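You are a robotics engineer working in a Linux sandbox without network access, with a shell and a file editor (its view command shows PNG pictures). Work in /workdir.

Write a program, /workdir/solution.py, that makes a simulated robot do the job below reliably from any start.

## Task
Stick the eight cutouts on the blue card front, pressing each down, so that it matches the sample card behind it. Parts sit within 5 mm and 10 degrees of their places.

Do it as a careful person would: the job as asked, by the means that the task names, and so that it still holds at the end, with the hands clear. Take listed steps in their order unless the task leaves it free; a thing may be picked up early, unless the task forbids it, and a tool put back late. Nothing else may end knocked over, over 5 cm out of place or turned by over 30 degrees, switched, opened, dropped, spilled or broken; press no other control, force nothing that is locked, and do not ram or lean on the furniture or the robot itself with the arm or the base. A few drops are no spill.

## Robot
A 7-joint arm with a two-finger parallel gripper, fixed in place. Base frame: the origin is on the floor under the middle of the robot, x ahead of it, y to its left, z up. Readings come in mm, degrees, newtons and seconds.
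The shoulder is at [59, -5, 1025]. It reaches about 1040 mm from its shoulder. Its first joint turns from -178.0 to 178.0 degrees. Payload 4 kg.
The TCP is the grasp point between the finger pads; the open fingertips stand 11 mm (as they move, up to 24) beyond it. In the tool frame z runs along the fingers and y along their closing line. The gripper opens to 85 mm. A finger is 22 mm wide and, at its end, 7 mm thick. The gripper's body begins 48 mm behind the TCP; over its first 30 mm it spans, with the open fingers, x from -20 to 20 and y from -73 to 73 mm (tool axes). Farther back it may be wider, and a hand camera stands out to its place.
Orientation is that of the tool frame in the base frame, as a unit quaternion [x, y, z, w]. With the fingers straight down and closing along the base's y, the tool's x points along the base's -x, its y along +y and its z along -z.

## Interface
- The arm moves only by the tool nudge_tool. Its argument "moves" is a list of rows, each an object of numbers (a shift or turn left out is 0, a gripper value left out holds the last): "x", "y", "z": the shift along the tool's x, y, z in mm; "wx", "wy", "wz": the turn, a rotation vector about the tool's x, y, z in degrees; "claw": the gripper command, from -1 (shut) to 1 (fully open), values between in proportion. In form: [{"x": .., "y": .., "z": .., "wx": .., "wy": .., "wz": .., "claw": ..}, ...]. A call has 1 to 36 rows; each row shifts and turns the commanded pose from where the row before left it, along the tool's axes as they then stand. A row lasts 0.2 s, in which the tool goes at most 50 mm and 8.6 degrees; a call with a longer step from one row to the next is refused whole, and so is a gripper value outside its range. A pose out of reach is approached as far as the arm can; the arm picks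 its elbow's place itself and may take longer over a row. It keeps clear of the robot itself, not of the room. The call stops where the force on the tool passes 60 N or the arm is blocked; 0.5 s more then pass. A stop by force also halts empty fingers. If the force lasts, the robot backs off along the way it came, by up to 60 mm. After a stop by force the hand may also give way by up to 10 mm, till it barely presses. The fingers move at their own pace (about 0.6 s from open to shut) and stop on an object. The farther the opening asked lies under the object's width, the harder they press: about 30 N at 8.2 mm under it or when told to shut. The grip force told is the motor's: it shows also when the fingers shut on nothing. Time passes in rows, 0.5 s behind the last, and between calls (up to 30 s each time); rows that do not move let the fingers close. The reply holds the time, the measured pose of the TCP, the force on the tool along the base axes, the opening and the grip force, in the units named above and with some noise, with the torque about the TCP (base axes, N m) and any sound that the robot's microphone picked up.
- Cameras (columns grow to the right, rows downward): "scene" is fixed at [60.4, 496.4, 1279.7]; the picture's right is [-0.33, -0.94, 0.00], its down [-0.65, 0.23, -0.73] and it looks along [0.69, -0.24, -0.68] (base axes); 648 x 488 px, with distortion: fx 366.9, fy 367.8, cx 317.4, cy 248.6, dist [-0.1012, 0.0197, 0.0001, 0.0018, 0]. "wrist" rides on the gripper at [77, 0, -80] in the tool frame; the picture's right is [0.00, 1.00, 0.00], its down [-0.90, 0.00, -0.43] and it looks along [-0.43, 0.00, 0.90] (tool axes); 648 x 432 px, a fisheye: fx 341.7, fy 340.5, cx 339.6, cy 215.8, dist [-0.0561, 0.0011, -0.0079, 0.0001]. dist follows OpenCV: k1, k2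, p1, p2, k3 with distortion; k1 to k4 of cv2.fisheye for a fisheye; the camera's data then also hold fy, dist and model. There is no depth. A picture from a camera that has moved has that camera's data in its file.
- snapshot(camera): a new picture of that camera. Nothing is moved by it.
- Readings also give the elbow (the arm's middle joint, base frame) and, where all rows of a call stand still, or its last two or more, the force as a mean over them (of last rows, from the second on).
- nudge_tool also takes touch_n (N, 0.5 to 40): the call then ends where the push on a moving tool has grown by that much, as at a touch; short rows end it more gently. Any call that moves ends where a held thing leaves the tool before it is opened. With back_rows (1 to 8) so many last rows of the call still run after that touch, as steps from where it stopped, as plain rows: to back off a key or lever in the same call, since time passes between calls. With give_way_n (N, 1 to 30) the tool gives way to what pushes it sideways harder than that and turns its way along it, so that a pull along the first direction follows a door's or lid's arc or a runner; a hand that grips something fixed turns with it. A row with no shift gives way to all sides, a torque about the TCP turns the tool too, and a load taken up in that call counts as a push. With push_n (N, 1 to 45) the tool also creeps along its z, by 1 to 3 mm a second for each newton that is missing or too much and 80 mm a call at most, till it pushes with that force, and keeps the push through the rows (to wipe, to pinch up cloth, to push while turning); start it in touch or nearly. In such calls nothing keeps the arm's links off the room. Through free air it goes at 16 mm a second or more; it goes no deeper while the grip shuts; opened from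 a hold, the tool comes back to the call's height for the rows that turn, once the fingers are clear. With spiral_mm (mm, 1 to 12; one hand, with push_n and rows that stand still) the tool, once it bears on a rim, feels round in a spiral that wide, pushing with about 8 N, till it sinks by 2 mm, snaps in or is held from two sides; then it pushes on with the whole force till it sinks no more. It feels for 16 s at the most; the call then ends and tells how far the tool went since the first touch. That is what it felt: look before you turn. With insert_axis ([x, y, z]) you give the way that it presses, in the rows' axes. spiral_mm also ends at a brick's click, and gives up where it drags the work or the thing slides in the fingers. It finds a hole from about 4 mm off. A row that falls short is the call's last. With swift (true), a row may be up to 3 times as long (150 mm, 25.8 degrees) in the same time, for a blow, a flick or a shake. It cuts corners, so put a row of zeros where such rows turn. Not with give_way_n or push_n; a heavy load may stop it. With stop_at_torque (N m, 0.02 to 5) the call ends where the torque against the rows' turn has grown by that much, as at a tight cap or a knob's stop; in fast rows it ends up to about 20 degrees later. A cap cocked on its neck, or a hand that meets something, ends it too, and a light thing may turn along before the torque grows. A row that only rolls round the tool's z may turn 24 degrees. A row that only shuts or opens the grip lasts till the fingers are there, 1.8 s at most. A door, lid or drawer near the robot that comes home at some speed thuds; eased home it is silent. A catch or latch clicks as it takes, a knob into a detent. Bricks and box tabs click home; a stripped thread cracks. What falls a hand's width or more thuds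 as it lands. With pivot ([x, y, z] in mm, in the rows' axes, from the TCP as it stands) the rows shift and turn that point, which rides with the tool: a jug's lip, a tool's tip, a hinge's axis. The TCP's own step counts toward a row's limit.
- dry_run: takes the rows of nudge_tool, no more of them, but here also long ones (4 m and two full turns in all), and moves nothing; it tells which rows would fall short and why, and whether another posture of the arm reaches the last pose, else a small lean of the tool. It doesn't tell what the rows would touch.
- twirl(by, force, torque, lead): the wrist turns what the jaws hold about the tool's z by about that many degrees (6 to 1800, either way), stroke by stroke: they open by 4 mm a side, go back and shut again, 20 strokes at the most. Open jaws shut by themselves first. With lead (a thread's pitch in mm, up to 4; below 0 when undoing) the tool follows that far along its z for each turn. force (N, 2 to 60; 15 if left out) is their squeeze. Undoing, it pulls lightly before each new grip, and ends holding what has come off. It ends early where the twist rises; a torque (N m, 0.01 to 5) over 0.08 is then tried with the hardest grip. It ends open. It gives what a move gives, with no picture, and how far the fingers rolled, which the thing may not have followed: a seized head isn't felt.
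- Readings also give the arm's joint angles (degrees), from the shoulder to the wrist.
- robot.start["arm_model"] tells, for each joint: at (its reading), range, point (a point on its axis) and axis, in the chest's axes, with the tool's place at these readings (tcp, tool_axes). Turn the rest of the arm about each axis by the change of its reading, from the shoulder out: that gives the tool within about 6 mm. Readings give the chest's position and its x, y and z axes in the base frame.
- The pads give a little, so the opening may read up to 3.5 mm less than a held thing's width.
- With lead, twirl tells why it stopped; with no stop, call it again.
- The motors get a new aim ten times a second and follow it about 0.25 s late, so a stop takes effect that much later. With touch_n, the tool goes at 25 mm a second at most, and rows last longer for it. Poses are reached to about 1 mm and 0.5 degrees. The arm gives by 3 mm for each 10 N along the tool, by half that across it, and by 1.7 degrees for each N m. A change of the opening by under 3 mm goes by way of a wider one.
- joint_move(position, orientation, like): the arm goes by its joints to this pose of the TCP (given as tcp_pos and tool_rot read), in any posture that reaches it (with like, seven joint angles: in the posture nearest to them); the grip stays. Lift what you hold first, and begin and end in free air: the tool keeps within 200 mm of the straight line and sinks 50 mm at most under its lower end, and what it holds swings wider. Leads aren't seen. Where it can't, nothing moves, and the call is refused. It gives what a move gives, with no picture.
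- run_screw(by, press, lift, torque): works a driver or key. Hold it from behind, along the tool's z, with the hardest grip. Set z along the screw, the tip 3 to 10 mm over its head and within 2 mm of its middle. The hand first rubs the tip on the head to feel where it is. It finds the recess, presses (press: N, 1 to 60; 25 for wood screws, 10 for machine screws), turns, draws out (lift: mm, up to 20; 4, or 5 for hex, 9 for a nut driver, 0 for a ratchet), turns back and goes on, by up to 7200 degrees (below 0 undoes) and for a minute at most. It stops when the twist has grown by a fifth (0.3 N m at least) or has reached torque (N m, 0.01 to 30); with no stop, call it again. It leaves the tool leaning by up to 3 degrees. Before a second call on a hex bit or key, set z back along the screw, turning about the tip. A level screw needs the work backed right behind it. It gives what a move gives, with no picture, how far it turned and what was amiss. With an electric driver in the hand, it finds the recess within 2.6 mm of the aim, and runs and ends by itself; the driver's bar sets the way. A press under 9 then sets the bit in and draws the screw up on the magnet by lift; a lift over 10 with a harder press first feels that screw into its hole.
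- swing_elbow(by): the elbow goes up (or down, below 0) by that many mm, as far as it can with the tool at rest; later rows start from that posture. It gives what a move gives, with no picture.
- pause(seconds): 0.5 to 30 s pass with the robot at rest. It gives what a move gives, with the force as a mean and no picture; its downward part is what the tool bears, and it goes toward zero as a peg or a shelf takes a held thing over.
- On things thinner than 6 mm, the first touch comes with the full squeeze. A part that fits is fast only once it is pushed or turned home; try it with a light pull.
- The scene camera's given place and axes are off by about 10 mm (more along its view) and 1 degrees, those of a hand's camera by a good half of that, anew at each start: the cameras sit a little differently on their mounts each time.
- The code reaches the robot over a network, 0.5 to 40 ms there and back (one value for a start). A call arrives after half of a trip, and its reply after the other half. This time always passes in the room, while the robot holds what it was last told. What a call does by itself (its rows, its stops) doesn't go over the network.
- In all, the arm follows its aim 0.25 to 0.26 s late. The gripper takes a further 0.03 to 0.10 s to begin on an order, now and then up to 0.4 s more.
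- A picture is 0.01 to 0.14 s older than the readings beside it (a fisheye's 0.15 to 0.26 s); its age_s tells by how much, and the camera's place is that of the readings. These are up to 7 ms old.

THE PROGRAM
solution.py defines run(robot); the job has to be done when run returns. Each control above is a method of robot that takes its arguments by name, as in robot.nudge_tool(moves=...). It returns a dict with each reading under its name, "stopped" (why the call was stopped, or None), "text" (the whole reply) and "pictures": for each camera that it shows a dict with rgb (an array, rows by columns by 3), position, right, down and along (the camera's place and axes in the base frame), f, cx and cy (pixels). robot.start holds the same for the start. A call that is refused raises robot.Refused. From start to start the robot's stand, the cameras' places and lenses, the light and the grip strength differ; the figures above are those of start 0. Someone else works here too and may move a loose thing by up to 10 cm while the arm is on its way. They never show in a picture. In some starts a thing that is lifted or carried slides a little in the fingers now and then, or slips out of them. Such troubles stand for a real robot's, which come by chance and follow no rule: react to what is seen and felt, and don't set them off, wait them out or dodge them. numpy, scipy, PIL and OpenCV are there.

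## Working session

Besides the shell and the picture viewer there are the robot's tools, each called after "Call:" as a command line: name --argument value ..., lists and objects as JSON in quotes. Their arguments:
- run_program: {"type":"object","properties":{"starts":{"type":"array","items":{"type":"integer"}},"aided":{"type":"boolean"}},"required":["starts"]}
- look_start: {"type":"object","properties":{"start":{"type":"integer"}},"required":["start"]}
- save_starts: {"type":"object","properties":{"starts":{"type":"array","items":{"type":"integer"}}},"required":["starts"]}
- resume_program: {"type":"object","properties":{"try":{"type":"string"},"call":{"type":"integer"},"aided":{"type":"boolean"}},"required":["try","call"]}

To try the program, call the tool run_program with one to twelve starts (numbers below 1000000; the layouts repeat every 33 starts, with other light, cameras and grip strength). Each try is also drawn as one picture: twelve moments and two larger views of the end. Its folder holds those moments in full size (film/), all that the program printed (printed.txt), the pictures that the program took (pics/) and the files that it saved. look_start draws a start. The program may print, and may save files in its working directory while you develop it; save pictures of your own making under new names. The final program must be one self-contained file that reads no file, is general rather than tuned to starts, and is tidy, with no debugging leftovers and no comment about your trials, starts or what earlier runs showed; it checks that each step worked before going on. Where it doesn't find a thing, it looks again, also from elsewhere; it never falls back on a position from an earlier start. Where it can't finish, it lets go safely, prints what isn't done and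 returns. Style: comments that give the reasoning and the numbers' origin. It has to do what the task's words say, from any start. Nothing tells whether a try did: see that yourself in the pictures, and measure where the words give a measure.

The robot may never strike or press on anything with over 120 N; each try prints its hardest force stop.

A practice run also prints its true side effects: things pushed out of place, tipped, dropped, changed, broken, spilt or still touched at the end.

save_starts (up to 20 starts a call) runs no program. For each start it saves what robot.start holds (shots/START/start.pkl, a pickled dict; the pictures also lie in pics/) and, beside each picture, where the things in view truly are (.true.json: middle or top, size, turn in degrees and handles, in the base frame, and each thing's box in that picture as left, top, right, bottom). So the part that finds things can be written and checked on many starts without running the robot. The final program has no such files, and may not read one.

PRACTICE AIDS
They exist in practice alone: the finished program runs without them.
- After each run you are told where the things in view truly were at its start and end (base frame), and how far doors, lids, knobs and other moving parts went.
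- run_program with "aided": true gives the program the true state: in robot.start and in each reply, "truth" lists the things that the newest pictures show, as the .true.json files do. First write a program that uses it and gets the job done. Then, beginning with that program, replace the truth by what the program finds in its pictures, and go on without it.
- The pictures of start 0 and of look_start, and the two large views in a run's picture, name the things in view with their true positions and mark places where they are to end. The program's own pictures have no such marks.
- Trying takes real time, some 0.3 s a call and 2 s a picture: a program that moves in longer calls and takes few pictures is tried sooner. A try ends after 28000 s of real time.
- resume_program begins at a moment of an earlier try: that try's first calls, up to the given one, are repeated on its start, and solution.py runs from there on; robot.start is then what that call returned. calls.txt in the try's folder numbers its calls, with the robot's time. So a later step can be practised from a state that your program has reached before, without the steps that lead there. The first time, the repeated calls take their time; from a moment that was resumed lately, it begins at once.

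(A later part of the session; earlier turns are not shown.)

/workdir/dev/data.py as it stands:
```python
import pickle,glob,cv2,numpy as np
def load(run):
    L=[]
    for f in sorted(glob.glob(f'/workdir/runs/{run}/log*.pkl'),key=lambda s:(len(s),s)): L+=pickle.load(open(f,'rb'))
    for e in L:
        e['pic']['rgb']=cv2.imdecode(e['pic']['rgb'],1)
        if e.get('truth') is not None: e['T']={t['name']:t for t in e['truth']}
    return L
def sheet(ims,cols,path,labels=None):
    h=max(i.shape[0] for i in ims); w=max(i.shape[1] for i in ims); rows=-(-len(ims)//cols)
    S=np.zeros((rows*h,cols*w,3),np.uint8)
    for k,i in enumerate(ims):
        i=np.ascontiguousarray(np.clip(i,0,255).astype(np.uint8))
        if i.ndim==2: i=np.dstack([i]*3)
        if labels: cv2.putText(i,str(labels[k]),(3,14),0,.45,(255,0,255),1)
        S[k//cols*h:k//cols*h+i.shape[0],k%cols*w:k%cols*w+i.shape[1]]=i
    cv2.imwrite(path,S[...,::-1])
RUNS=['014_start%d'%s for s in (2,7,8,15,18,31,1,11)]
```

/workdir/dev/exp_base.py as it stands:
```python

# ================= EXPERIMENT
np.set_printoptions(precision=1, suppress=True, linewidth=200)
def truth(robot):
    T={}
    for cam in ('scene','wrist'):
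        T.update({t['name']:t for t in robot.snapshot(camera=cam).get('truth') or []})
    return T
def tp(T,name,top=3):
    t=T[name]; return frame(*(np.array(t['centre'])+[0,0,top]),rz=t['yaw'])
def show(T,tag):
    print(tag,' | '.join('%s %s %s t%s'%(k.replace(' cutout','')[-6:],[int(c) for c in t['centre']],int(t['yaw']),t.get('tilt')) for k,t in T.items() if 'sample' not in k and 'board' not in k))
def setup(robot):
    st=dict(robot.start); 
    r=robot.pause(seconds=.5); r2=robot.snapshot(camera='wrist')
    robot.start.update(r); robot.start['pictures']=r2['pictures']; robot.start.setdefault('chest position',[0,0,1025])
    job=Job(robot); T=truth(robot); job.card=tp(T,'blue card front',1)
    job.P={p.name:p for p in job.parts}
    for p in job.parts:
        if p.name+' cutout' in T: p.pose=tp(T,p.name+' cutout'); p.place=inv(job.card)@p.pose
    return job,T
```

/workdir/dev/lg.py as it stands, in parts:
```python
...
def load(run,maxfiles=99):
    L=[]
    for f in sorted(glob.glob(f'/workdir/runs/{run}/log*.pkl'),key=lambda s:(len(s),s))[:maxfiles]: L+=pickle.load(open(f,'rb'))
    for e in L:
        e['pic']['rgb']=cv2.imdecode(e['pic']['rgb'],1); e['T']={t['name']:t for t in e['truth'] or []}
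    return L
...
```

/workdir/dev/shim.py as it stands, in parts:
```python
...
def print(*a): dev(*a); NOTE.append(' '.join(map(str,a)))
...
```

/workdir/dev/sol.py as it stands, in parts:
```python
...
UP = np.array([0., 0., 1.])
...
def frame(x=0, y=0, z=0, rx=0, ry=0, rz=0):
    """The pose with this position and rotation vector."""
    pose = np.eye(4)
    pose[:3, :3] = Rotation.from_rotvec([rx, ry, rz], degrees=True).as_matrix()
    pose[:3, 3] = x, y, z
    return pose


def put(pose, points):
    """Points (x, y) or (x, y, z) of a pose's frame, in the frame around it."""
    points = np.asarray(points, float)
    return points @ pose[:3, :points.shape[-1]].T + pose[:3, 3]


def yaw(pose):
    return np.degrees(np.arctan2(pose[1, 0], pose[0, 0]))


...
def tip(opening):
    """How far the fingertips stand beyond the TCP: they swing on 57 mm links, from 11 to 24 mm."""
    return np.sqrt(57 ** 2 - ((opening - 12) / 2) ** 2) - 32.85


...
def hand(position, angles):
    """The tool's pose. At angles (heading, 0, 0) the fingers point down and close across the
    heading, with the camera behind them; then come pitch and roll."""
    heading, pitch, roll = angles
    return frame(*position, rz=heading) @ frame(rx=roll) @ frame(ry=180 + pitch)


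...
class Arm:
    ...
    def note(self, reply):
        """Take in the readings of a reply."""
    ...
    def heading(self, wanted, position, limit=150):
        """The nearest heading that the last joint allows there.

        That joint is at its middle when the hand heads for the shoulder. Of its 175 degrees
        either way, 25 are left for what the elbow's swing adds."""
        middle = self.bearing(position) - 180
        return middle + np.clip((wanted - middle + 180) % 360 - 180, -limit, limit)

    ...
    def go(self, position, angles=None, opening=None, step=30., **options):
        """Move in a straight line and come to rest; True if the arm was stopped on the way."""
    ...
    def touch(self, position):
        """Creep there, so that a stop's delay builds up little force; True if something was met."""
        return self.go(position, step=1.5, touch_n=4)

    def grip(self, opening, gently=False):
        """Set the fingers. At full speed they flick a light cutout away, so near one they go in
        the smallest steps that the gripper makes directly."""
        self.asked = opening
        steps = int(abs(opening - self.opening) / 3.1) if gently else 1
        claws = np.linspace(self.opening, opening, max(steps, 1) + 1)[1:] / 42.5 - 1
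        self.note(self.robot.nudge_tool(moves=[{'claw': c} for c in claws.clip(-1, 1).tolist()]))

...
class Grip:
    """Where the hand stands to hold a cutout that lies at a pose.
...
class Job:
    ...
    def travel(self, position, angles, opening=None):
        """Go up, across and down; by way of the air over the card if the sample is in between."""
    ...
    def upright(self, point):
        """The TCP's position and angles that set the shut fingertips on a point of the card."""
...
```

```bash
cd /workdir/dev; cat >> exp_base.py <<'EOF'
def shove(job,name,contact,direction,z,n=8,step=1.):
    """contact: (u,v) of the rim point on the card; direction: degrees in the card frame"""
    arm=job.arm; robot=job.robot
    d=put(frame(rz=yaw(job.card)+direction),(1,0))
    ang=np.array([arm.heading(yaw(job.card)+direction-90,job.card[:3,3]),0,0])
    if abs((ang[0]-(yaw(job.card)+direction-90)+180)%360-180)>1: ang[0]=arm.heading(yaw(job.card)+direction+90,job.card[:3,3])
    pos=put(job.card,(*contact,z))-put(hand((0,0,0),ang),[0,0,tip(0)])-d*(7+2.5)
    job.travel(pos+15*UP,ang,0); arm.touch(pos)
    f0=np.array(robot.pause(seconds=.5)['ft_force']); F=[]
    for i in range(n):
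        arm.go(pos+d*step*(i+1),step=1); f=np.array(robot.pause(seconds=.5)['ft_force'])-f0; F.append(-f@d)
    T=truth(robot); arm.go(pos-d*2); arm.go(pos+25*UP)
    t=tp(T,name+' cutout'); c=tp(T,'blue card front',1)
    print(name,'force',np.array(F),'moved on card',(inv(c)@t)[:2,3]-job.P[name].place[:2,3])
EOF
cat > exp2.py <<'EOF'
def run(robot):
    job,T=setup(robot); arm=job.arm; show(T,'start')
    shove(job,'greeting',(-34,-55.2),90,7.5)
    shove(job,'seashell',(52,-55),90,7.5)
    shove(job,'turtle shell',(-8,20),-90,7.5)
    shove(job,'fish',(62,13.5),-90,1.5)
    shove(job,'seaweed',(-61,4),180,1.5)
    shove(job,'sand bank',(10,-58),90,2.)
    shove(job,'wave',(0,58),-90,2.)
    show(truth(robot),'end')
EOF
cat sol.py exp_base.py exp2.py > ../solution.py
```

```text
(no output)
```

Call:
resume_program --try "023_start57" --call 248 --aided true

```text
start 57: the program ran to its end; ended at 701 s after 174 calls; force stops 0; side effects: none; picture: runs/025_start57/film.png
truly, at the start (base frame, mm): sand bank cutout middle [361.0, 410.0, 759.0], turned -45.0 degrees; wave cutout middle [665.0, 106.0, 759.0], turned -45.0 degrees; turtle body cutout middle [703.0, 181.0, 759.0], turned -45.0 degrees; seaweed cutout middle [767.0, 116.0, 759.0], turned -45.0 degrees; fish cutout middle [445.0, 432.0, 759.0], turned -45.0 degrees; turtle shell cutout middle [382.0, 495.0, 759.0], turned -45.0 degrees; greeting cutout middle [463.0, 513.0, 759.0], turned -45.0 degrees; seashell cutout middle [774.0, 215.0, 759.0], turned -45.0 degrees
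truly, at the end (base frame, mm): sand bank cutout middle [516.0, 260.0, 754.0], turned -44.0 degrees; wave cutout middle [571.0, 320.0, 754.0], turned -45.0 degrees; turtle body cutout middle [542.0, 292.0, 754.0], turned -32.0 degrees; seaweed cutout middle [491.0, 341.0, 754.0], turned -38.0 degrees; fish cutout middle [586.0, 248.0, 754.0], turned -46.0 degrees; turtle shell cutout middle [539.0, 296.0, 760.0], turned -32.0 degrees; greeting cutout middle [493.0, 285.0, 760.0], turned -43.0 degrees; seashell cutout middle [556.0, 227.0, 760.0], turned -44.0 degrees; card project board middle [580.0, 325.0, 748.0], turned -45.0 degrees; blue card front middle [544.0, 290.0, 750.0], turned -45.0 degrees; sample card middle [654.0, 399.0, 807.0], turned -45.0 degrees
start d bank [515, 258, 754] -45 t0 | wave [576, 322, 754] -45 t0 | e body [544, 292, 754] -32 t0 | eaweed [497, 337, 754] -44 t0 | fish [590, 250, 754] -45 t0 |  shell [541, 297, 760] -32 t0 | eeting [489, 281, 760] -45 t0 | ashell [550, 220, 760] -44 t0 |  front [545, 290, 750] -45 t0
greeting force [ 1.2 -0.6 -0.6  0.3 -0.1  1.6  0.1  1.1] moved on card [0.  4.2]
seashell force [1.3 0.6 1.7 0.4 1.6 1.4 1.6 0.5] moved on card [0.  5.7]
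turtle shell force [-0.   0.1  0.6  0.8  1.3  4.5  5.6  8.6] moved on card [-0. -0.]
fish force [-0.1 -0.1  0.5  0.4  0.1 -0.  -0.   0.1] moved on card [-0.  -2.8]
seaweed force [ 0.1  0.7 -0.8  0.5 -0.8  0.4  0.2 -0.1] moved on card [-5.7  0. ]
sand bank force [ 0.1  0.2  0.6  3.2  0.   0.7 -0.3  1.6] moved on card [-0.   2.8]
wave force [ 0.1  0.8 -0.3 -0.   0.1  1.4  2.7  0.6] moved on card [-1.4 -4.2]
end d bank [516, 260, 754] -44 t0 | wave [571, 320, 754] -45 t0 | e body [542, 292, 754] -32 t0 | eaweed [491, 341, 754] -38 t0 | fish [586, 248, 754] -46 t0 |  shell [539, 296, 760] -32 t0 | eeting [493, 285, 760] -43 t0 | ashell [556, 227, 760] -44 t0 |  front [544, 290, 750] -45 t0
```

```bash
cd /workdir/dev; cat >> exp_base.py <<'EOF'
def fine(job,name,local,direction,z,n=26,step=.25,tag=''):
    """local: rim point in the part's frame; direction in the card frame"""
    arm=job.arm; robot=job.robot
    T=truth(robot); t0=tp(T,name+' cutout'); c0=tp(T,'blue card front',1)
    d=put(frame(rz=yaw(job.card)+direction),(1,0))
    ang=np.array([arm.heading(yaw(job.card)+direction-90,job.card[:3,3]),0,0])
    if abs((ang[0]-(yaw(job.card)+direction-90)+180)%360-180)>1: ang[0]=arm.heading(yaw(job.card)+direction+90,job.card[:3,3])
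    pos=put(t0,local); pos[2]=job.card[2,3]+z; pos=pos-put(hand((0,0,0),ang),[0,0,tip(0)])-d*(7+1.5)
    job.travel(pos+15*UP,ang,0); arm.touch(pos)
    f0=np.array(robot.pause(seconds=2)['ft_force']); F=[]; X=[]; Z=[]
    loc=(d*step)@arm.tool[:3,:3]; texts=set()
    for i in range(n):
        r=robot.nudge_tool(moves=[dict(zip('xyz',loc.tolist()))]+[{'x':0}]*7); arm.note(r)
        f=np.array(r['ft_force'])-f0; F.append(-f@d); Z.append(f[2]); X.append((arm.position-pos)@d)
        if 'sound' in r['text'] or 'hear' in r['text']: print(i,r['text'][-200:])
    T=truth(robot); arm.go(pos-d*2); arm.go(pos+25*UP)
    t=tp(T,name+' cutout'); c=tp(T,'blue card front',1)
    print(tag,name,'F',np.array(F),'maxZ %.1f'%np.abs(Z).max(),'x %.1f'%X[-1],'moved',(inv(c)@t)[:2,3]-(inv(c0)@t0)[:2,3],'card',(inv(c0)@c)[:2,3])
def press(job,name,force,rows=10,local=(0,0)):
    arm=job.arm; robot=job.robot; t=tp(truth(robot),name+' cutout')
    pos,ang=job.upright(put(t,local)); job.travel(pos+12*UP,ang,0); s=arm.touch(pos-8*UP)
    r=robot.nudge_tool(moves=[{'x':0}]*rows,push_n=force); arm.note(r)
    print('press',name,force,s,r['ft_force']); arm.go(arm.position+12*UP,step=3)
    return r
EOF
cat > exp2.py <<'EOF'
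def run(robot):
    job,T=setup(robot); arm=job.arm
    fine(job,'fish',(2.6,9.8),-90,2.)
    r=press(job,'fish',12); print(r['text'])
    fine(job,'fish',(2.6,-9.8),90,2.,tag='12N')
    press(job,'fish',25)
    fine(job,'fish',(2.6,9.8),-90,2.,tag='25N')
    press(job,'fish',40,20)
    fine(job,'fish',(2.6,-9.8),90,2.,tag='40N')
    fine(job,'fish',(2.6,9.8),-90,2.,tag='none')
    fine(job,'seashell',(0,-9.4),90,8.5)
    fine(job,'greeting',(0,-9),90,8.5)
    fine(job,'sand bank',(10,-14),90,2.5,n=32)
EOF
cat sol.py exp_base.py exp2.py > ../solution.py
```

```text
(no output)
```

Call:
resume_program --try "023_start57" --call 248 --aided true

```text
start 57: the program ran to its end; ended at 1095 s after 322 calls; force stops 0; side effects: none; picture: runs/026_start57/film.png
truly, at the start (base frame, mm): sand bank cutout middle [361.0, 410.0, 759.0], turned -45.0 degrees; wave cutout middle [665.0, 106.0, 759.0], turned -45.0 degrees; turtle body cutout middle [703.0, 181.0, 759.0], turned -45.0 degrees; seaweed cutout middle [767.0, 116.0, 759.0], turned -45.0 degrees; fish cutout middle [445.0, 432.0, 759.0], turned -45.0 degrees; turtle shell cutout middle [382.0, 495.0, 759.0], turned -45.0 degrees; greeting cutout middle [463.0, 513.0, 759.0], turned -45.0 degrees; seashell cutout middle [774.0, 215.0, 759.0], turned -45.0 degrees
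truly, at the end (base frame, mm): sand bank cutout middle [517.0, 261.0, 754.0], turned -45.0 degrees; wave cutout middle [576.0, 323.0, 754.0], turned -45.0 degrees; turtle body cutout middle [544.0, 293.0, 754.0], turned -32.0 degrees; seaweed cutout middle [497.0, 338.0, 754.0], turned -44.0 degrees; fish cutout middle [589.0, 251.0, 754.0], turned -45.0 degrees; turtle shell cutout middle [541.0, 297.0, 760.0], turned -32.0 degrees; greeting cutout middle [492.0, 285.0, 760.0], turned -44.0 degrees; seashell cutout middle [552.0, 223.0, 760.0], turned -44.0 degrees; blue card front middle [545.0, 291.0, 750.0], turned -45.0 degrees; card project board middle [580.0, 326.0, 748.0], turned -45.0 degrees; sample card middle [654.0, 400.0, 807.0], turned -45.0 degrees
 fish F [ 0.2 -1.2  0.  -0.2 -0.3 -0.8 -0.8  0.1 -0.5 -0.6 -0.6 -0.7  0.4 -1.6  0.  -1.1 -1.3 -1.1 -0.5 -1.1 -1.3 -0.3 -0.9  2.   0.8  0.7] maxZ 1.5 x 4.4 moved [ 0.7 -0.7] card [-0.7 -0.7]
press fish 12 True [-3.6, -1.7, 12.2]
time: 578.2
tcp_pos: [588.9, 248.3, 780.7]
tool_rot: [0.383, 0.924, 0.0, -0.001]
ft_force: [-3.6, -1.7, 12.2]
mean force: [-3.5, -2.09, 11.18]
moment: [-0.08, 0.13, 0.0]
gripper_width: 0.0
finger_force: 31.8
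joint angles: [6.7, 59.1, -38.2, 73.6, 37.7, 59.8, 85.1]
elbow: [415.8, 32.2, 1243.3]
joints allow a turn about the tool's z of: [320.0, -100.0]
chest position: [-0.4, 0.1, 1025.1]
chest axes: [[1.0, 0.0, 0.0003], [0.0, 1.0, 0.0001], [-0.0003, -0.0001, 1.0]]
12N fish F [ 1.6  0.6  1.   0.4  0.6  0.6  0.8  1.5  0.7 -0.1  0.7  0.1  0.6  0.4  0.3  1.4  1.1  1.6  1.8  0.3  0.5  0.6  0.1  1.3  0.8  0.8] maxZ 1.0 x 5.8 moved [0.  2.8] card [-0.7  0.7]
press fish 25 True [-9.1, -5.2, 26.4]
25N fish F [-0.8 -0.4 -0.8 -1.6 -1.8 -0.4 -0.6 -0.4 -0.3 -0.6 -0.1 -1.  -1.3 -1.3 -1.1  0.7 -0.4  0.2 -1.4 -0.8 -1.1 -0.2  0.1 -1.1 -0.2 -0.5] maxZ 1.7 x 3.9 moved [-0.7 -0.7] card [ 0.7 -0.7]
press fish 40 True [-12.6, -7.2, 39.5]
40N fish F [ 1.1  0.1  0.8  1.6  1.   0.1  1.8  0.8  0.8  1.3  0.3  0.4  0.2  1.1 -0.4  0.6 -0.6  2.3  1.6  1.8  1.6  2.3  2.5  3.5  4.2  3.6] maxZ 1.3 x 3.9 moved [-0.7 -0.7] card [0.  1.4]
none fish F [ 0.6 -0.4 -0.2  0.4  0.4 -0.4  0.2  0.1  0.3 -0.9 -0.1 -0.6  0.4 -0.6 -0.1  0.3 -1.1 -0.4 -0.1  0.2  0.4 -1.1 -0.6 -0.6  0.8  0.6] maxZ 0.8 x 5.7 moved [ 0.7 -0.7] card [-0.7 -2.1]
 seashell F [-0.4 -0.4  0.4  0.   0.4 -0.1  0.  -0.4  0.8 -0.2 -0.2  0.1  0.9  0.1  1.   0.8 -0.4 -0.6  0.7 -0.1  0.6  1.   2.1  0.2  1.4  0.7] maxZ 1.3 x 3.8 moved [0. 0.] card [0.  1.4]
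 greeting F [-0.1  0.4 -0.2  0.1 -0.1  1.1 -0.1 -0.1  0.3  0.1  0.4 -0.4 -0.   1.  -0.1  0.1  0.7  0.1  0.2 -0.4 -0.2 -0.3 -0.6  0.7 -0.4  0.9] maxZ 1.1 x 4.8 moved [-0.7  2.1] card [0. 0.]
 sand bank F [-0.2  0.1  1.   0.6 -0.3 -0.6  0.9 -1.  -0.5  0.1 -0.4 -0.8  0.5 -0.1 -0.7  0.  -0.4  0.4 -0.1 -0.5  0.3 -0.2  0.2  0.4  0.2 -0.6  0.8 -1.1  1.1  1.   0.7  0. ] maxZ 2.2 x 5.1 moved [-0.   2.8] card [0. 0.]
```

```bash
cd /workdir/dev; cat >> exp_base.py <<'EOF'
def tilt_test(job,name='turtle body',way=(0,0,-90),gap=2.2):
    arm=job.arm; robot=job.robot
    T=truth(robot); p=job.P[name]; p.pose=tp(T,name+' cutout'); c0=tp(T,'blue card front',1)
    before={k:inv(c0)@tp(T,k) for k in T if 'cutout' in k}
    g=Grip(arm,p,p.pose,way,0); pos=g.position+1.2*UP
    job.travel(pos+22*UP,g.angles,g.width+2*gap); print('touch',arm.touch(pos))
    for w in (g.width+2*gap-3.1,g.width-2.5):
        arm.note(robot.nudge_tool(moves=[{'claw':w/42.5-1}]+[{'x':0}]*4,give_way_n=1))
    print('open',arm.opening,g.width)
    arm.go(arm.position+12*UP,step=1.5); T=truth(robot); show(T,'lifted')
    if T['blue card front']['centre'][2]<755: return False
    arm.go(arm.position+140*UP,step=8)
    arm.go(arm.position,arm.angles+[0,0,75],step=8); robot.pause(seconds=3); show(truth(robot),'tilted'); return True
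EOF
cat > exp2.py <<'EOF'
def run(robot):
    job,T=setup(robot); show(T,'start'); tilt_test(job)
EOF
cat sol.py exp_base.py exp2.py > ../solution.py
```

```text
(no output)
```

Call:
resume_program --try "023_start57" --call 248 --aided true

```text
start 57: the program ran to its end; ended at 510 s after 14 calls; force stops 0; side effects: none; picture: runs/027_start57/film.png
truly, at the start (base frame, mm): sand bank cutout middle [361.0, 410.0, 759.0], turned -45.0 degrees; wave cutout middle [665.0, 106.0, 759.0], turned -45.0 degrees; turtle body cutout middle [703.0, 181.0, 759.0], turned -45.0 degrees; seaweed cutout middle [767.0, 116.0, 759.0], turned -45.0 degrees; fish cutout middle [445.0, 432.0, 759.0], turned -45.0 degrees; turtle shell cutout middle [382.0, 495.0, 759.0], turned -45.0 degrees; greeting cutout middle [463.0, 513.0, 759.0], turned -45.0 degrees; seashell cutout middle [774.0, 215.0, 759.0], turned -45.0 degrees
truly, at the end (base frame, mm): sand bank cutout middle [515.0, 258.0, 754.0], turned -45.0 degrees; wave cutout middle [576.0, 322.0, 754.0], turned -45.0 degrees; turtle body cutout middle [544.0, 292.0, 754.0], turned -32.0 degrees; seaweed cutout middle [497.0, 337.0, 754.0], turned -44.0 degrees; fish cutout middle [590.0, 250.0, 754.0], turned -45.0 degrees; turtle shell cutout middle [541.0, 297.0, 760.0], turned -32.0 degrees; greeting cutout middle [489.0, 281.0, 760.0], turned -45.0 degrees; seashell cutout middle [550.0, 220.0, 760.0], turned -44.0 degrees; blue card front middle [546.0, 290.0, 750.0], turned -45.0 degrees; card project board middle [580.0, 325.0, 748.0], turned -45.0 degrees; sample card middle [654.0, 399.0, 807.0], turned -45.0 degrees
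start d bank [515, 258, 754] -45 t0 | wave [576, 322, 754] -45 t0 | e body [544, 292, 754] -32 t0 | eaweed [497, 337, 754] -44 t0 | fish [590, 250, 754] -45 t0 |  shell [541, 297, 760] -32 t0 | eeting [489, 281, 760] -45 t0 | ashell [550, 220, 760] -44 t0 |  front [545, 290, 750] -45 t0
touch False
open 69.5 71.89997331424937
lifted d bank [515, 258, 754] -45 t0 | wave [576, 322, 754] -45 t0 | e body [544, 292, 754] -32 t0 | eaweed [497, 337, 754] -44 t0 | fish [590, 250, 754] -45 t0 |  shell [541, 297, 760] -32 t0 | eeting [489, 281, 760] -45 t0 | ashell [550, 220, 760] -44 t0 |  front [546, 290, 750] -45 t0
```

```bash
cd /workdir/dev; sed -i 's/for w in (g.width+2\*gap-3.1,g.width-2.5):/for w in (g.width+2*gap-3.1,g.width-2.,g.width-5.2):/; s/pos=g.position+1.2\*UP/pos=g.position+.6*UP/' exp_base.py; cat sol.py exp_base.py exp2.py > ../solution.py
```

```text
(no output)
```

Call:
resume_program --try "023_start57" --call 248 --aided true

```text
start 57: the program ran to its end; ended at 512 s after 15 calls; force stops 0; side effects: none; picture: runs/028_start57/film.png
truly, at the start (base frame, mm): sand bank cutout middle [361.0, 410.0, 759.0], turned -45.0 degrees; wave cutout middle [665.0, 106.0, 759.0], turned -45.0 degrees; turtle body cutout middle [703.0, 181.0, 759.0], turned -45.0 degrees; seaweed cutout middle [767.0, 116.0, 759.0], turned -45.0 degrees; fish cutout middle [445.0, 432.0, 759.0], turned -45.0 degrees; turtle shell cutout middle [382.0, 495.0, 759.0], turned -45.0 degrees; greeting cutout middle [463.0, 513.0, 759.0], turned -45.0 degrees; seashell cutout middle [774.0, 215.0, 759.0], turned -45.0 degrees
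truly, at the end (base frame, mm): sand bank cutout middle [515.0, 258.0, 754.0], turned -45.0 degrees; wave cutout middle [576.0, 322.0, 754.0], turned -45.0 degrees; turtle body cutout middle [544.0, 292.0, 754.0], turned -32.0 degrees; seaweed cutout middle [497.0, 337.0, 754.0], turned -44.0 degrees; fish cutout middle [590.0, 250.0, 754.0], turned -45.0 degrees; turtle shell cutout middle [541.0, 297.0, 760.0], turned -32.0 degrees; greeting cutout middle [489.0, 281.0, 760.0], turned -45.0 degrees; seashell cutout middle [550.0, 220.0, 760.0], turned -44.0 degrees; blue card front middle [545.0, 290.0, 750.0], turned -45.0 degrees; card project board middle [580.0, 325.0, 748.0], turned -45.0 degrees; sample card middle [654.0, 399.0, 807.0], turned -45.0 degrees
start d bank [515, 258, 754] -45 t0 | wave [576, 322, 754] -45 t0 | e body [544, 292, 754] -32 t0 | eaweed [497, 337, 754] -44 t0 | fish [590, 250, 754] -45 t0 |  shell [541, 297, 760] -32 t0 | eeting [489, 281, 760] -45 t0 | ashell [550, 220, 760] -44 t0 |  front [545, 290, 750] -45 t0
touch False
open 67.2 71.89997331424937
lifted d bank [515, 258, 754] -45 t0 | wave [576, 322, 754] -45 t0 | e body [544, 292, 754] -32 t0 | eaweed [497, 337, 754] -44 t0 | fish [590, 250, 754] -45 t0 |  shell [541, 297, 760] -32 t0 | eeting [489, 281, 760] -45 t0 | ashell [550, 220, 760] -44 t0 |  front [545, 290, 750] -45 t0
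```

View /workdir/runs/028_start57/film.png

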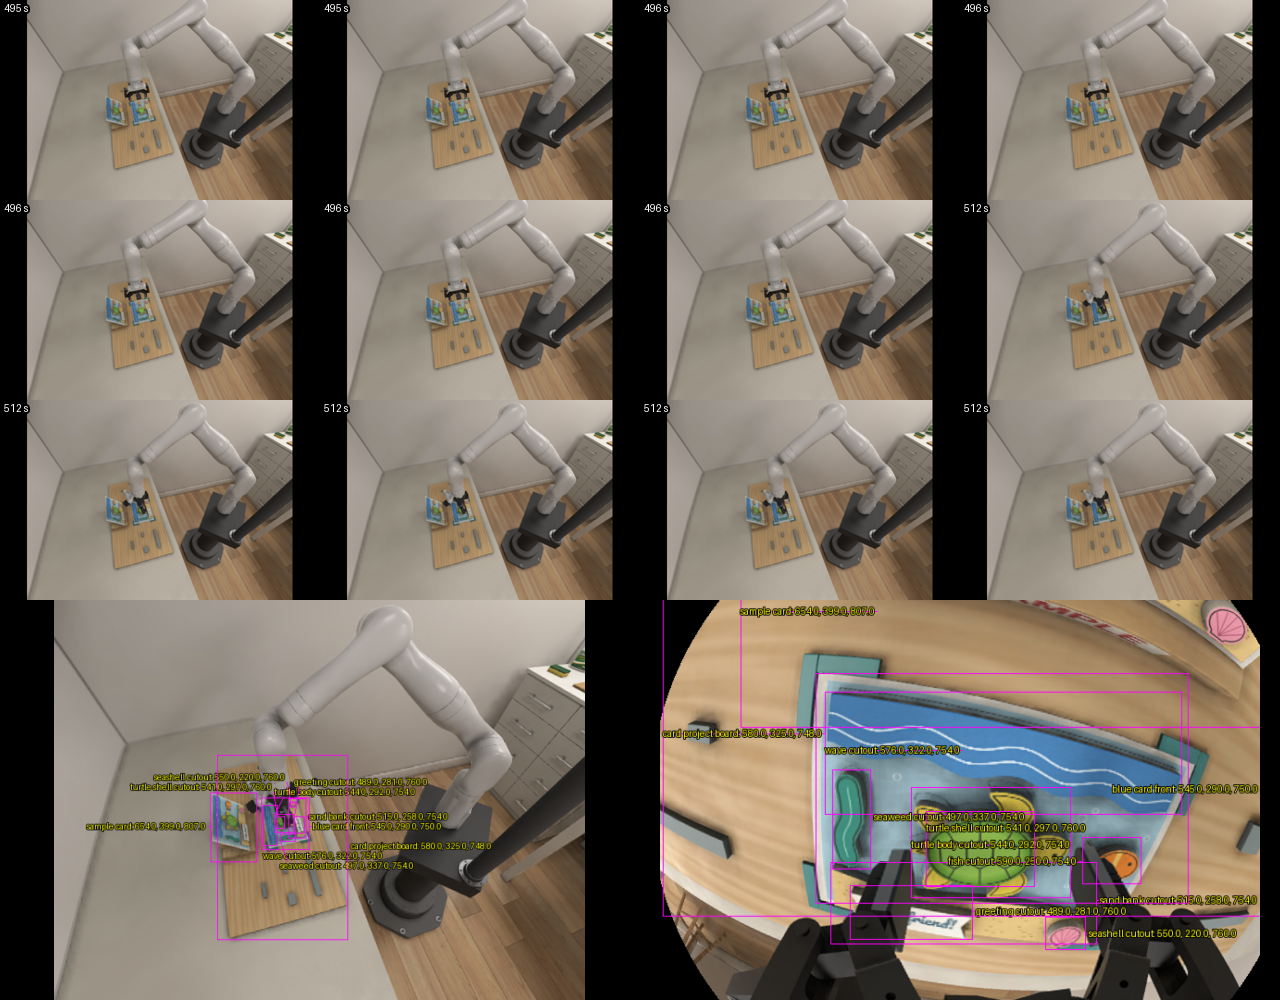

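```bash
cd /workdir/dev; python - <<'EOF'
t=open('exp_base.py').read()
t=t.replace("arm.note(robot.nudge_tool(moves=[{'claw':w/42.5-1}]+[{'x':0}]*4,give_way_n=1))","arm.note(robot.nudge_tool(moves=[{'claw':w/42.5-1}]+[{'x':0}]*4)); print(w,arm.opening,arm.position-pos)")
open('exp_base.py','w').write(t)
EOF
cat sol.py exp_base.py exp2.py > ../solution.py
```

```text
(no output)
```

Call:
resume_program --try "023_start57" --call 248 --aided true

```text
start 57: the program ran to its end; ended at 512 s after 15 calls; force stops 0; side effects: none; picture: runs/029_start57/film.png
truly, at the start (base frame, mm): sand bank cutout middle [361.0, 410.0, 759.0], turned -45.0 degrees; wave cutout middle [665.0, 106.0, 759.0], turned -45.0 degrees; turtle body cutout middle [703.0, 181.0, 759.0], turned -45.0 degrees; seaweed cutout middle [767.0, 116.0, 759.0], turned -45.0 degrees; fish cutout middle [445.0, 432.0, 759.0], turned -45.0 degrees; turtle shell cutout middle [382.0, 495.0, 759.0], turned -45.0 degrees; greeting cutout middle [463.0, 513.0, 759.0], turned -45.0 degrees; seashell cutout middle [774.0, 215.0, 759.0], turned -45.0 degrees
truly, at the end (base frame, mm): sand bank cutout middle [515.0, 258.0, 754.0], turned -45.0 degrees; wave cutout middle [576.0, 322.0, 754.0], turned -45.0 degrees; turtle body cutout middle [544.0, 292.0, 754.0], turned -32.0 degrees; seaweed cutout middle [497.0, 337.0, 754.0], turned -44.0 degrees; fish cutout middle [590.0, 250.0, 754.0], turned -45.0 degrees; turtle shell cutout middle [541.0, 297.0, 760.0], turned -32.0 degrees; greeting cutout middle [489.0, 281.0, 760.0], turned -45.0 degrees; seashell cutout middle [550.0, 220.0, 760.0], turned -44.0 degrees; blue card front middle [545.0, 290.0, 750.0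], turned -45.0 degrees; card project board middle [580.0, 325.0, 748.0], turned -45.0 degrees; sample card middle [654.0, 399.0, 807.0], turned -45.0 degrees
start d bank [515, 258, 754] -45 t0 | wave [576, 322, 754] -45 t0 | e body [544, 292, 754] -32 t0 | eaweed [497, 337, 754] -44 t0 | fish [590, 250, 754] -45 t0 |  shell [541, 297, 760] -32 t0 | eeting [489, 281, 760] -45 t0 | ashell [550, 220, 760] -44 t0 |  front [545, 290, 750] -45 t0
touch True
73.19997331424938 73.2 [ 2.  -1.   4.3]
69.89997331424937 70.7 [ 1.  -0.6  4.6]
66.69997331424936 67.7 [0.5 0.2 5.8]
open 67.7 71.89997331424937
lifted d bank [515, 258, 754] -45 t0 | wave [576, 322, 754] -45 t0 | e body [544, 292, 754] -32 t0 | eaweed [497, 337, 754] -44 t0 | fish [590, 250, 754] -45 t0 |  shell [541, 297, 760] -32 t0 | eeting [489, 281, 760] -45 t0 | ashell [550, 220, 760] -44 t0 |  front [545, 290, 750] -45 t0
```

```bash
cd /workdir/dev; cat > exp2.py <<'EOF'
def run(robot):
    job,T=setup(robot); show(T,'start'); tilt_test(job,'wave',(42,0,0),3.5)
EOF
python - <<'EOF'
t=open('exp_base.py').read()
t=t.replace("for w in (g.width+2*gap-3.1,g.width-2.,g.width-5.2):","for w in np.arange(g.width+2*gap-3.1,g.width-6,-3.1):")
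open('exp_base.py','w').write(t)
EOF
cat sol.py exp_base.py exp2.py > ../solution.py
```

```text
(no output)
```

Call:
resume_program --try "023_start57" --call 248 --aided true

```text
start 57: the program ran to its end; ended at 512 s after 16 calls; force stops 0; side effects: tc wave is still touched; picture: runs/030_start57/film.png
truly, at the start (base frame, mm): sand bank cutout middle [361.0, 410.0, 759.0], turned -45.0 degrees; wave cutout middle [665.0, 106.0, 759.0], turned -45.0 degrees; turtle body cutout middle [703.0, 181.0, 759.0], turned -45.0 degrees; seaweed cutout middle [767.0, 116.0, 759.0], turned -45.0 degrees; fish cutout middle [445.0, 432.0, 759.0], turned -45.0 degrees; turtle shell cutout middle [382.0, 495.0, 759.0], turned -45.0 degrees; greeting cutout middle [463.0, 513.0, 759.0], turned -45.0 degrees; seashell cutout middle [774.0, 215.0, 759.0], turned -45.0 degrees
truly, at the end (base frame, mm): sand bank cutout middle [515.0, 258.0, 754.0], turned -45.0 degrees; wave cutout middle [577.0, 324.0, 765.0], turned -44.0 degrees; turtle body cutout middle [544.0, 292.0, 754.0], turned -32.0 degrees; seaweed cutout middle [497.0, 337.0, 754.0], turned -44.0 degrees; fish cutout middle [590.0, 250.0, 754.0], turned -45.0 degrees; turtle shell cutout middle [541.0, 297.0, 760.0], turned -32.0 degrees; greeting cutout middle [489.0, 281.0, 760.0], turned -45.0 degrees; seashell cutout middle [550.0, 220.0, 760.0], turned -44.0 degrees; card project board middle [580.0, 325.0, 748.0], turned -45.0 degrees; blue card front middle [545.0, 290.0, 750.0], turned -45.0 degrees; sample card middle [654.0, 399.0, 807.0], turned -45.0 degrees
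start d bank [515, 258, 754] -45 t0 | wave [576, 322, 754] -45 t0 | e body [544, 292, 754] -32 t0 | eaweed [497, 337, 754] -44 t0 | fish [590, 250, 754] -45 t0 |  shell [541, 297, 760] -32 t0 | eeting [489, 281, 760] -45 t0 | ashell [550, 220, 760] -44 t0 |  front [545, 290, 750] -45 t0
touch False
26.95337976169146 27.5 [ 3.   0.1 -0.8]
23.853379761691457 24.2 [ 1.8 -0.7 -1.1]
20.753379761691455 23.6 [ 3.1  0.3 -0.3]
17.653379761691454 23.6 [ 3.1  0.3 -0.3]
open 23.6 23.05337976169146
lifted d bank [515, 258, 754] -45 t0 | wave [577, 324, 765] -44 t0 | e body [544, 292, 754] -32 t0 | eaweed [497, 337, 754] -44 t0 | fish [590, 250, 754] -45 t0 |  shell [541, 297, 760] -32 t0 | eeting [489, 281, 760] -45 t0 | ashell [550, 220, 760] -44 t0 |  front [545, 290, 750] -45 t0
```

```bash
cd /workdir/dev; cat >> exp_base.py <<'EOF'
def follow(job,name,local,direction,z):
    arm=job.arm; robot=job.robot
    def tr(): return {t['name']:t for t in robot.snapshot(camera='wrist')['truth']}
    d=put(frame(rz=yaw(job.card)+direction),(1,0))
    ang=np.array([arm.heading(yaw(job.card)+direction-90,job.card[:3,3]),0,0])
    if abs((ang[0]-(yaw(job.card)+direction-90)+180)%360-180)>1: ang[0]=arm.heading(yaw(job.card)+direction+90,job.card[:3,3])
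    pos=put(job.P[name].pose,local); pos[2]=job.card[2,3]+z; pos=pos-put(hand((0,0,0),ang),[0,0,tip(0)])-d*(7+4)
    job.travel(pos+15*UP,ang,0); T0=dict(truth(robot)); s=arm.touch(pos)
    loc=(d*.6)@arm.tool[:3,:3]; out='?'; n=name+' cutout'; H=[]
    for i in range(20):
        arm.note(robot.nudge_tool(moves=[dict(zip('xyz',loc.tolist()))]+[{'x':0}]*2))
        if i<2: continue
        T=tr()
        if n not in T or 'blue card front' not in T: T=truth(robot)
        dp,dc=((np.array(T[k]['centre'])-T0[k]['centre'])@d for k in (n,'blue card front'))
        H.append((round(dp,1),round(dc,1)))
        if dc>1.2 and dp>.5: out='BONDED'; break
        if dp-dc>2: out='LOOSE'; break
    arm.go(arm.position-d*3); arm.go(arm.position+25*UP)
    print(name,out,'touch',s,[(float(a),float(b)) for a,b in H[-4:]])
def bonds(job):
    follow(job,'wave',(0,12),-90,2.5)
    follow(job,'greeting',(0,-9),90,8.5)
    follow(job,'fish',(2.6,9.8),-90,2.)
    follow(job,'seashell',(0,-9.4),90,8.5)
    follow(job,'turtle shell',(0,18.2),-90,8.5)
    follow(job,'sand bank',(10,-14),90,2.5)
    follow(job,'wave',(0,12),-90,2.5)
    follow(job,'seaweed',(7.5,4),180,2.)
    follow(job,'seaweed',(-7.5,-4),0,2.)
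EOF
cat > exp2.py <<'EOF'
def run(robot):
    job,T=setup(robot); bonds(job)
EOF
cat sol.py exp_base.py exp2.py > ../solution.py
```

```text
(no output)
```

Call:
resume_program --try "023_start57" --call 248 --aided true

```text
start 57: the program ran to its end; ended at 745 s after 305 calls; force stops 0; side effects: none; picture: runs/031_start57/film.png
truly, at the start (base frame, mm): sand bank cutout middle [361.0, 410.0, 759.0], turned -45.0 degrees; wave cutout middle [665.0, 106.0, 759.0], turned -45.0 degrees; turtle body cutout middle [703.0, 181.0, 759.0], turned -45.0 degrees; seaweed cutout middle [767.0, 116.0, 759.0], turned -45.0 degrees; fish cutout middle [445.0, 432.0, 759.0], turned -45.0 degrees; turtle shell cutout middle [382.0, 495.0, 759.0], turned -45.0 degrees; greeting cutout middle [463.0, 513.0, 759.0], turned -45.0 degrees; seashell cutout middle [774.0, 215.0, 759.0], turned -45.0 degrees
truly, at the end (base frame, mm): sand bank cutout middle [516.0, 261.0, 754.0], turned -44.0 degrees; wave cutout middle [570.0, 318.0, 754.0], turned -45.0 degrees; turtle body cutout middle [543.0, 292.0, 754.0], turned -32.0 degrees; seaweed cutout middle [496.0, 338.0, 754.0], turned -37.0 degrees; fish cutout middle [589.0, 250.0, 754.0], turned -45.0 degrees; turtle shell cutout middle [540.0, 297.0, 760.0], turned -32.0 degrees; greeting cutout middle [491.0, 284.0, 760.0], turned -44.0 degrees; seashell cutout middle [552.0, 224.0, 760.0], turned -43.0 degrees; blue card front middle [544.0, 290.0, 750.0], turned -45.0 degrees; card project board middle [580.0, 325.0, 748.0], turned -45.0 degrees; sample card middle [654.0, 399.0, 807.0], turned -45.0 degrees
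wave LOOSE touch False [(0.7, 0.0), (0.7, 0.7), (0.7, 0.7), (4.9, 0.7)]
greeting LOOSE touch False [(0.0, 0.0), (0.7, 0.7), (1.4, 0.7), (2.8, 0.7)]
fish ? touch True [(1.4, 0.7), (1.4, 0.7), (1.4, 0.7), (1.4, 0.7)]
seashell LOOSE touch False [(0.0, 0.0), (0.7, 0.0), (1.4, 0.0), (2.1, 0.0)]
turtle shell ? touch False [(0.7, 0.0), (0.7, 0.0), (0.7, 0.0), (0.7, 0.0)]
sand bank LOOSE touch False [(0.7, 0.0), (0.7, 0.0), (1.4, 0.0), (2.8, 0.7)]
wave ? touch False [(0.0, 0.0), (1.4, 0.7), (1.4, 0.7), (1.4, 0.7)]
seaweed LOOSE touch False [(0.7, 0.0), (1.4, 0.0), (1.4, 0.0), (2.1, 0.0)]
seaweed LOOSE touch False [(0.0, 0.0), (0.7, 0.0), (0.7, 0.0), (2.1, 0.0)]
```

```bash
cd /workdir/dev; python - <<'EOF'
t=open('exp_base.py').read()
t=t.replace("f0=np.array(robot.pause(seconds=2)['ft_force'])","f0=np.array(robot.nudge_tool(moves=[{'x':0}]*20)['mean force'])")
t=t.replace("f=np.array(r['ft_force'])-f0; F.append(-f@d); Z.append","f=np.array(r['mean force'])-f0; F.append(-f@d); Z.append")
t=t.replace("n=26,step=.25,tag=''","n=28,step=.3,tag=''").replace("+[{'x':0}]*7)","+[{'x':0}]*10)")
t=t.replace("        if 'sound' in r['text']","        if F[-1]>6 or max(F)-F[-1]>1.5: break\n        if 'sound' in r['text']")
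open('exp_base.py','w').write(t)
EOF
cat > exp2.py <<'EOF'
def run(robot):
    job,T=setup(robot); arm=job.arm
    fine(job,'greeting',(0,-9),90,8.5)
    fine(job,'fish',(2.6,9.8),-90,2.)
    fine(job,'seashell',(0,-9.4),90,8.5)
    fine(job,'turtle shell',(0,18.2),-90,8.5)
    fine(job,'sand bank',(10,-14),90,2.5)
    fine(job,'seaweed',(7.5,4),180,2.)
    fine(job,'wave',(0,12),-90,2.5)
EOF
cat sol.py exp_base.py exp2.py > ../solution.py
```

```text
(no output)
```

Call:
resume_program --try "023_start57" --call 248 --aided true

```text
start 57: the program ran to its end; ended at 1090 s after 252 calls; force stops 0; side effects: none; picture: runs/032_start57/film.png
truly, at the start (base frame, mm): sand bank cutout middle [361.0, 410.0, 759.0], turned -45.0 degrees; wave cutout middle [665.0, 106.0, 759.0], turned -45.0 degrees; turtle body cutout middle [703.0, 181.0, 759.0], turned -45.0 degrees; seaweed cutout middle [767.0, 116.0, 759.0], turned -45.0 degrees; fish cutout middle [445.0, 432.0, 759.0], turned -45.0 degrees; turtle shell cutout middle [382.0, 495.0, 759.0], turned -45.0 degrees; greeting cutout middle [463.0, 513.0, 759.0], turned -45.0 degrees; seashell cutout middle [774.0, 215.0, 759.0], turned -45.0 degrees
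truly, at the end (base frame, mm): sand bank cutout middle [513.0, 258.0, 754.0], turned -45.0 degrees; wave cutout middle [571.0, 319.0, 754.0], turned -45.0 degrees; turtle body cutout middle [542.0, 292.0, 754.0], turned -32.0 degrees; seaweed cutout middle [492.0, 341.0, 754.0], turned -41.0 degrees; fish cutout middle [584.0, 246.0, 754.0], turned -47.0 degrees; turtle shell cutout middle [537.0, 294.0, 760.0], turned -34.0 degrees; greeting cutout middle [492.0, 286.0, 760.0], turned -45.0 degrees; seashell cutout middle [552.0, 223.0, 760.0], turned -45.0 degrees; card project board middle [580.0, 326.0, 748.0], turned -45.0 degrees; blue card front middle [544.0, 290.0, 750.0], turned -45.0 degrees; sample card middle [654.0, 400.0, 807.0], turned -45.0 degrees
 greeting F [ 0.   0.  -0.1  0.3  0.2  0.   0.2  0.   0.3 -0.   0.  -0.1  0.1 -0.  -0.1  0.2  0.   0.1 -0.   0.2  0.  -0.1  0.1 -0.1  0.   0.2  0.  -0.1] maxZ 0.3 x 8.9 moved [0.  7.1] card [0. 0.]
 fish F [-0.1 -0.3 -0.1 -0.1 -0.1 -0.2 -0.1  0.1 -0.2 -0.2 -0.2 -0.  -0.2 -0.1 -0.3 -0.  -0.1 -0.1 -0.1 -0.1 -0.2  0.  -0.1 -0.1 -0.1 -0.2 -0.1 -0. ] maxZ 0.2 x 10.1 moved [-0.7 -7.8] card [0. 0.]
 seashell F [-0.2 -0.1  0.1 -0.  -0.  -0.   0.  -0.   0.   0.   0.1 -0.2  0.6  0.5 -0.  -0.1 -0.2 -0.1 -0.3 -0.2 -0.1  0.1 -0.1 -0.  -0.1  0.   1.9  2. ] maxZ 3.9 x 8.1 moved [1.4 4.2] card [-0.7  0.7]
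 turtle shell F [ 0.1 -0.1 -0.  -0.1  0.1 -0.   0.8  1.   1.1  0.9  0.8  2.6  2.5  2.5  2.6  2.9  0.2] maxZ 0.3 x 5.0 moved [-0.7 -3.5] card [ 0.  -1.4]
 sand bank F [ 0.1  0.1  0.   0.1  0.   0.  -0.   0.   0.1 -0.   0.9  0.9  0.7  1.2  1.   2.5  2.4  2.7  2.8  2.9  2.8  4.5  4.3  4.8  4.7  6. ] maxZ 2.1 x 5.0 moved [0.7 0.7] card [0.  1.4]
 seaweed F [ 0.1  0.1  0.1  0.  -0.   0.   0.1  0.3  0.1 -0.1 -0.   1.6  2.   2.   2.5  3.7  3.8  3.5  3.4  3.6  3.6  4.7  0.2] maxZ 2.1 x 6.0 moved [-5.7  0. ] card [0. 0.]
 wave F [ 0.  -0.1  0.1  0.1  0.1  0.1  0.1  0.2 -0.1 -0.   0.2 -0.   0.1  0.   0.2  0.   0.  -0.   0.1 -0.   0.1  0.   0.1 -0.  -0.1 -0.2  0.1 -0.1] maxZ 0.2 x 7.8 moved [ 0.  -4.2] card [ 0.  -1.4]
```

```bash
cd /workdir/dev; cat >> exp_base.py <<'EOF'
def centre(arm,pos):
    for i in range(8):
        e=pos-arm.position
        if norm(e)<.4: break
        loc=(.7*e)@arm.tool[:3,:3]; arm.note(arm.robot.nudge_tool(moves=[dict(zip('xyz',loc.tolist()))]+[{'x':0}]*2))
def tilt_test(job,name,way,gap=3.,off=0):
    arm=job.arm; robot=job.robot
    T=truth(robot); p=job.P[name]; p.pose=tp(T,name+' cutout')
    g=Grip(arm,p,p.pose,way,0); pos=g.position+1.2*UP+off*g.jaw[:3,1]
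    job.travel(pos+22*UP,g.angles,g.width+2*gap); centre(arm,pos+12*UP); print('touch',arm.touch(pos)); centre(arm,pos)
    for w in np.arange(g.width+2*gap-3.05,g.width-5,-3.05):
        r=arm.note(robot.nudge_tool(moves=[{'claw':w/42.5-1}]+[{'x':0}]*6)); print('%.1f'%w,arm.opening,(arm.position-pos)@g.jaw[:3,:3],np.array(r['mean force'])@g.jaw[:3,:3])
    arm.go(arm.position+12*UP,step=1.5); T=truth(robot); show(T,'lifted')
    if T['blue card front']['centre'][2]<755: return False
    arm.go(arm.position+140*UP,step=8)
    arm.go(arm.position,arm.angles+[0,0,75],step=8); robot.pause(seconds=3); show(truth(robot),'tilted'); return True
EOF
cat > exp2.py <<'EOF'
def run(robot):
    job,T=setup(robot); tilt_test(job,'turtle shell',(0,0,0))
EOF
cat sol.py exp_base.py exp2.py > ../solution.py
```

```text
(no output)
```

Call:
resume_program --try "023_start57" --call 248 --aided true

```text
start 57: the program ran to its end; ended at 527 s after 30 calls; force stops 0; side effects: tc shell is still touched; picture: runs/033_start57/film.png
truly, at the start (base frame, mm): sand bank cutout middle [361.0, 410.0, 759.0], turned -45.0 degrees; wave cutout middle [665.0, 106.0, 759.0], turned -45.0 degrees; turtle body cutout middle [703.0, 181.0, 759.0], turned -45.0 degrees; seaweed cutout middle [767.0, 116.0, 759.0], turned -45.0 degrees; fish cutout middle [445.0, 432.0, 759.0], turned -45.0 degrees; turtle shell cutout middle [382.0, 495.0, 759.0], turned -45.0 degrees; greeting cutout middle [463.0, 513.0, 759.0], turned -45.0 degrees; seashell cutout middle [774.0, 215.0, 759.0], turned -45.0 degrees
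truly, at the end (base frame, mm): sand bank cutout middle [515.0, 259.0, 754.0], turned -45.0 degrees; wave cutout middle [576.0, 323.0, 754.0], turned -45.0 degrees; turtle body cutout middle [544.0, 292.0, 754.0], turned -32.0 degrees; seaweed cutout middle [497.0, 338.0, 754.0], turned -44.0 degrees; fish cutout middle [589.0, 250.0, 754.0], turned -45.0 degrees; turtle shell cutout middle [542.0, 297.0, 771.0], turned -32.0 degrees; greeting cutout middle [489.0, 281.0, 760.0], turned -45.0 degrees; seashell cutout middle [550.0, 220.0, 760.0], turned -44.0 degrees; blue card front middle [545.0, 290.0, 750.0], turned -45.0 degrees; card project board middle [580.0, 325.0, 748.0], turned -45.0 degrees; sample card middle [654.0, 399.0, 807.0], turned -45.0 degrees
touch False
39.3 39.3 [ 0.4 -0.1  1. ] [-0.1  0.  -0. ]
36.2 36.0 [ 0.4 -0.2  1. ] [ 0.2 -0.4  0.3]
33.2 36.0 [ 0.4 -0.3  1.1] [ 0.2 -0.6  0.1]
lifted d bank [515, 259, 754] -45 t0 | wave [576, 323, 754] -45 t0 | e body [544, 292, 754] -32 t0 | eaweed [497, 338, 754] -44 t0 | fish [589, 250, 754] -45 t0 |  shell [542, 297, 771] -32 t0 | eeting [489, 281, 760] -45 t0 | ashell [550, 220, 760] -44 t0 |  front [545, 290, 750] -45 t0
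```

```bash
cd /workdir/dev; cat > /tmp/x.py <<'EOF'
import sys; sys.path.insert(0,'/workdir/dev')
from lg import *
L=load('023_start57',2)
print([(e['call'],e['tag'].split('/')[-1]) for e in L[10:]])
EOF
python /tmp/x.py; grep -n "push" ../runs/023_start57/dev.txt | cut -c1-80
```

```text
[(28, 'wide_view '), (30, 'find sand bank'), (32, 'measure sand bank'), (40, 'put_down sand bank'), (46, 'find sand bank'), (63, 'find sand bank'), (65, 'find wave'), (67, 'measure wave'), (75, 'put_down wave'), (81, 'find wave'), (98, 'find wave'), (100, 'find turtle body'), (102, 'measure turtle body'), (111, 'put_down turtle body'), (117, 'find turtle body'), (124, 'find turtle body'), (126, 'find seaweed'), (128, 'measure seaweed'), (136, 'put_down seaweed'), (142, 'find seaweed'), (149, 'find seaweed'), (151, 'find fish'), (153, 'measure fish'), (161, 'put_down fish'), (167, 'find fish'), (174, 'find fish'), (176, 'find turtle shell'), (178, 'measure turtle shell'), (185, 'put_down turtle shell'), (191, 'find turtle shell'), (198, 'find turtle shell'), (200, 'find greeting'), (202, 'measure greeting'), (209, 'put_down greeting'), (215, 'find greeting'), (222, 'find greeting'), (224, 'find seashell'), (226, 'measure seashell'), (233, 'put_down seashell'), (239, 'find seashell'), (246, 'find seashell'), (248, 'strays seashell')]
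11:  push 10.9 [-2.5, -2.2, 10.9] 780.8
12:  push 11.3 [-2.4, -3.0, 11.3] 780.5
13:  push 12.6 [-4.3, -2.5, 12.6] 780.5
20:  push 10.2 [-4.7, -3.5, 10.2] 780.6
21:  push 12.7 [-3.5, -3.6, 12.7] 780.4
22:  push 12.1 [-4.0, -2.3, 12.1] 780.5
29:  push 12.0 [-4.2, -2.1, 12.0] 780.8
36:  push 12.8 [-3.5, -2.9, 12.8] 780.5
43:  push 11.9 [-4.0, -0.7, 11.9] 780.7
50:  push 12.4 [-3.5, -2.8, 12.4] 786.4
57:  push 13.2 [-2.6, -2.4, 13.2] 786.4
64:  push 12.2 [-2.4, -2.5, 12.2] 786.4
```

```bash
cd /workdir/dev; cat >> exp_base.py <<'EOF'
def lift_test(job,name,way,tag,gap=4.,lift=6):
    arm=job.arm; robot=job.robot
    def tr(): return {t['name']:t for t in robot.snapshot(camera='wrist')['truth']}
    T=tr(); p=job.P[name]; p.pose=tp(T,name+' cutout')
    g=Grip(arm,p,p.pose,way,0); pos=g.position+1.2*UP
    job.travel(pos+22*UP,g.angles,g.width+2*gap); centre(arm,pos+10*UP); s=arm.touch(pos); centre(arm,pos); F=[]
    for w in np.arange(g.width+2*gap-3.05,g.width-6.5,-3.05):
        r=arm.note(robot.nudge_tool(moves=[{'claw':w/42.5-1}]+[{'x':0}]*4)); F.append((np.array(r['mean force'])@g.jaw[:3,:3])[1])
    Z=[]
    for i in range(lift):
        r=arm.note(robot.nudge_tool(moves=[{'z':-1}]+[{'x':0}]*6)); Z.append(r['mean force'][2])
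    T=tr(); up=T['blue card front']['centre'][2]-750
    print(tag,'CARD UP',up,'part z',T[name+' cutout']['centre'][2],'side',np.array(F),'fz',np.array(Z))
    if up>1:
        centre(arm,pos+2.5*UP); centre(arm,pos+.5*UP)
        arm.go(arm.position,arm.angles+[6,0,0]); arm.go(arm.position,arm.angles-[6,0,0]); arm.go(pos+6*UP); T=tr()
        print('   after twist card up',T['blue card front']['centre'][2]-750)
    centre(arm,pos+1.5*UP); arm.grip(g.width+8,gently=True); arm.go(pos+25*UP)
def press2(job,name,force,rows=10,step=3,local=(0,0)):
    arm=job.arm; robot=job.robot; t=tp({t['name']:t for t in robot.snapshot(camera='wrist')['truth']},name+' cutout')
    pos,ang=job.upright(put(t,local)); job.travel(pos+22*UP,ang,0); s=arm.touch(pos-8*UP)
    r=arm.note(robot.nudge_tool(moves=[{'x':0}]*rows,**(dict(push_n=force) if force else {})))
    f=np.array(r['mean force']); arm.go(arm.position+12*UP,step=step); return 'press %s %s'%(force,f)
EOF
cat > exp2.py <<'EOF'
def run(robot):
    job,T=setup(robot); n='turtle body'; way=(0,0,-90)
    lift_test(job,n,way,'as laid')
    for force in (12,0,6,25,12,40):
        lift_test(job,n,way,press2(job,n,force))
    lift_test(job,n,way,'none')
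EOF
cat sol.py exp_base.py exp2.py > ../solution.py
```

```text
(no output)
```

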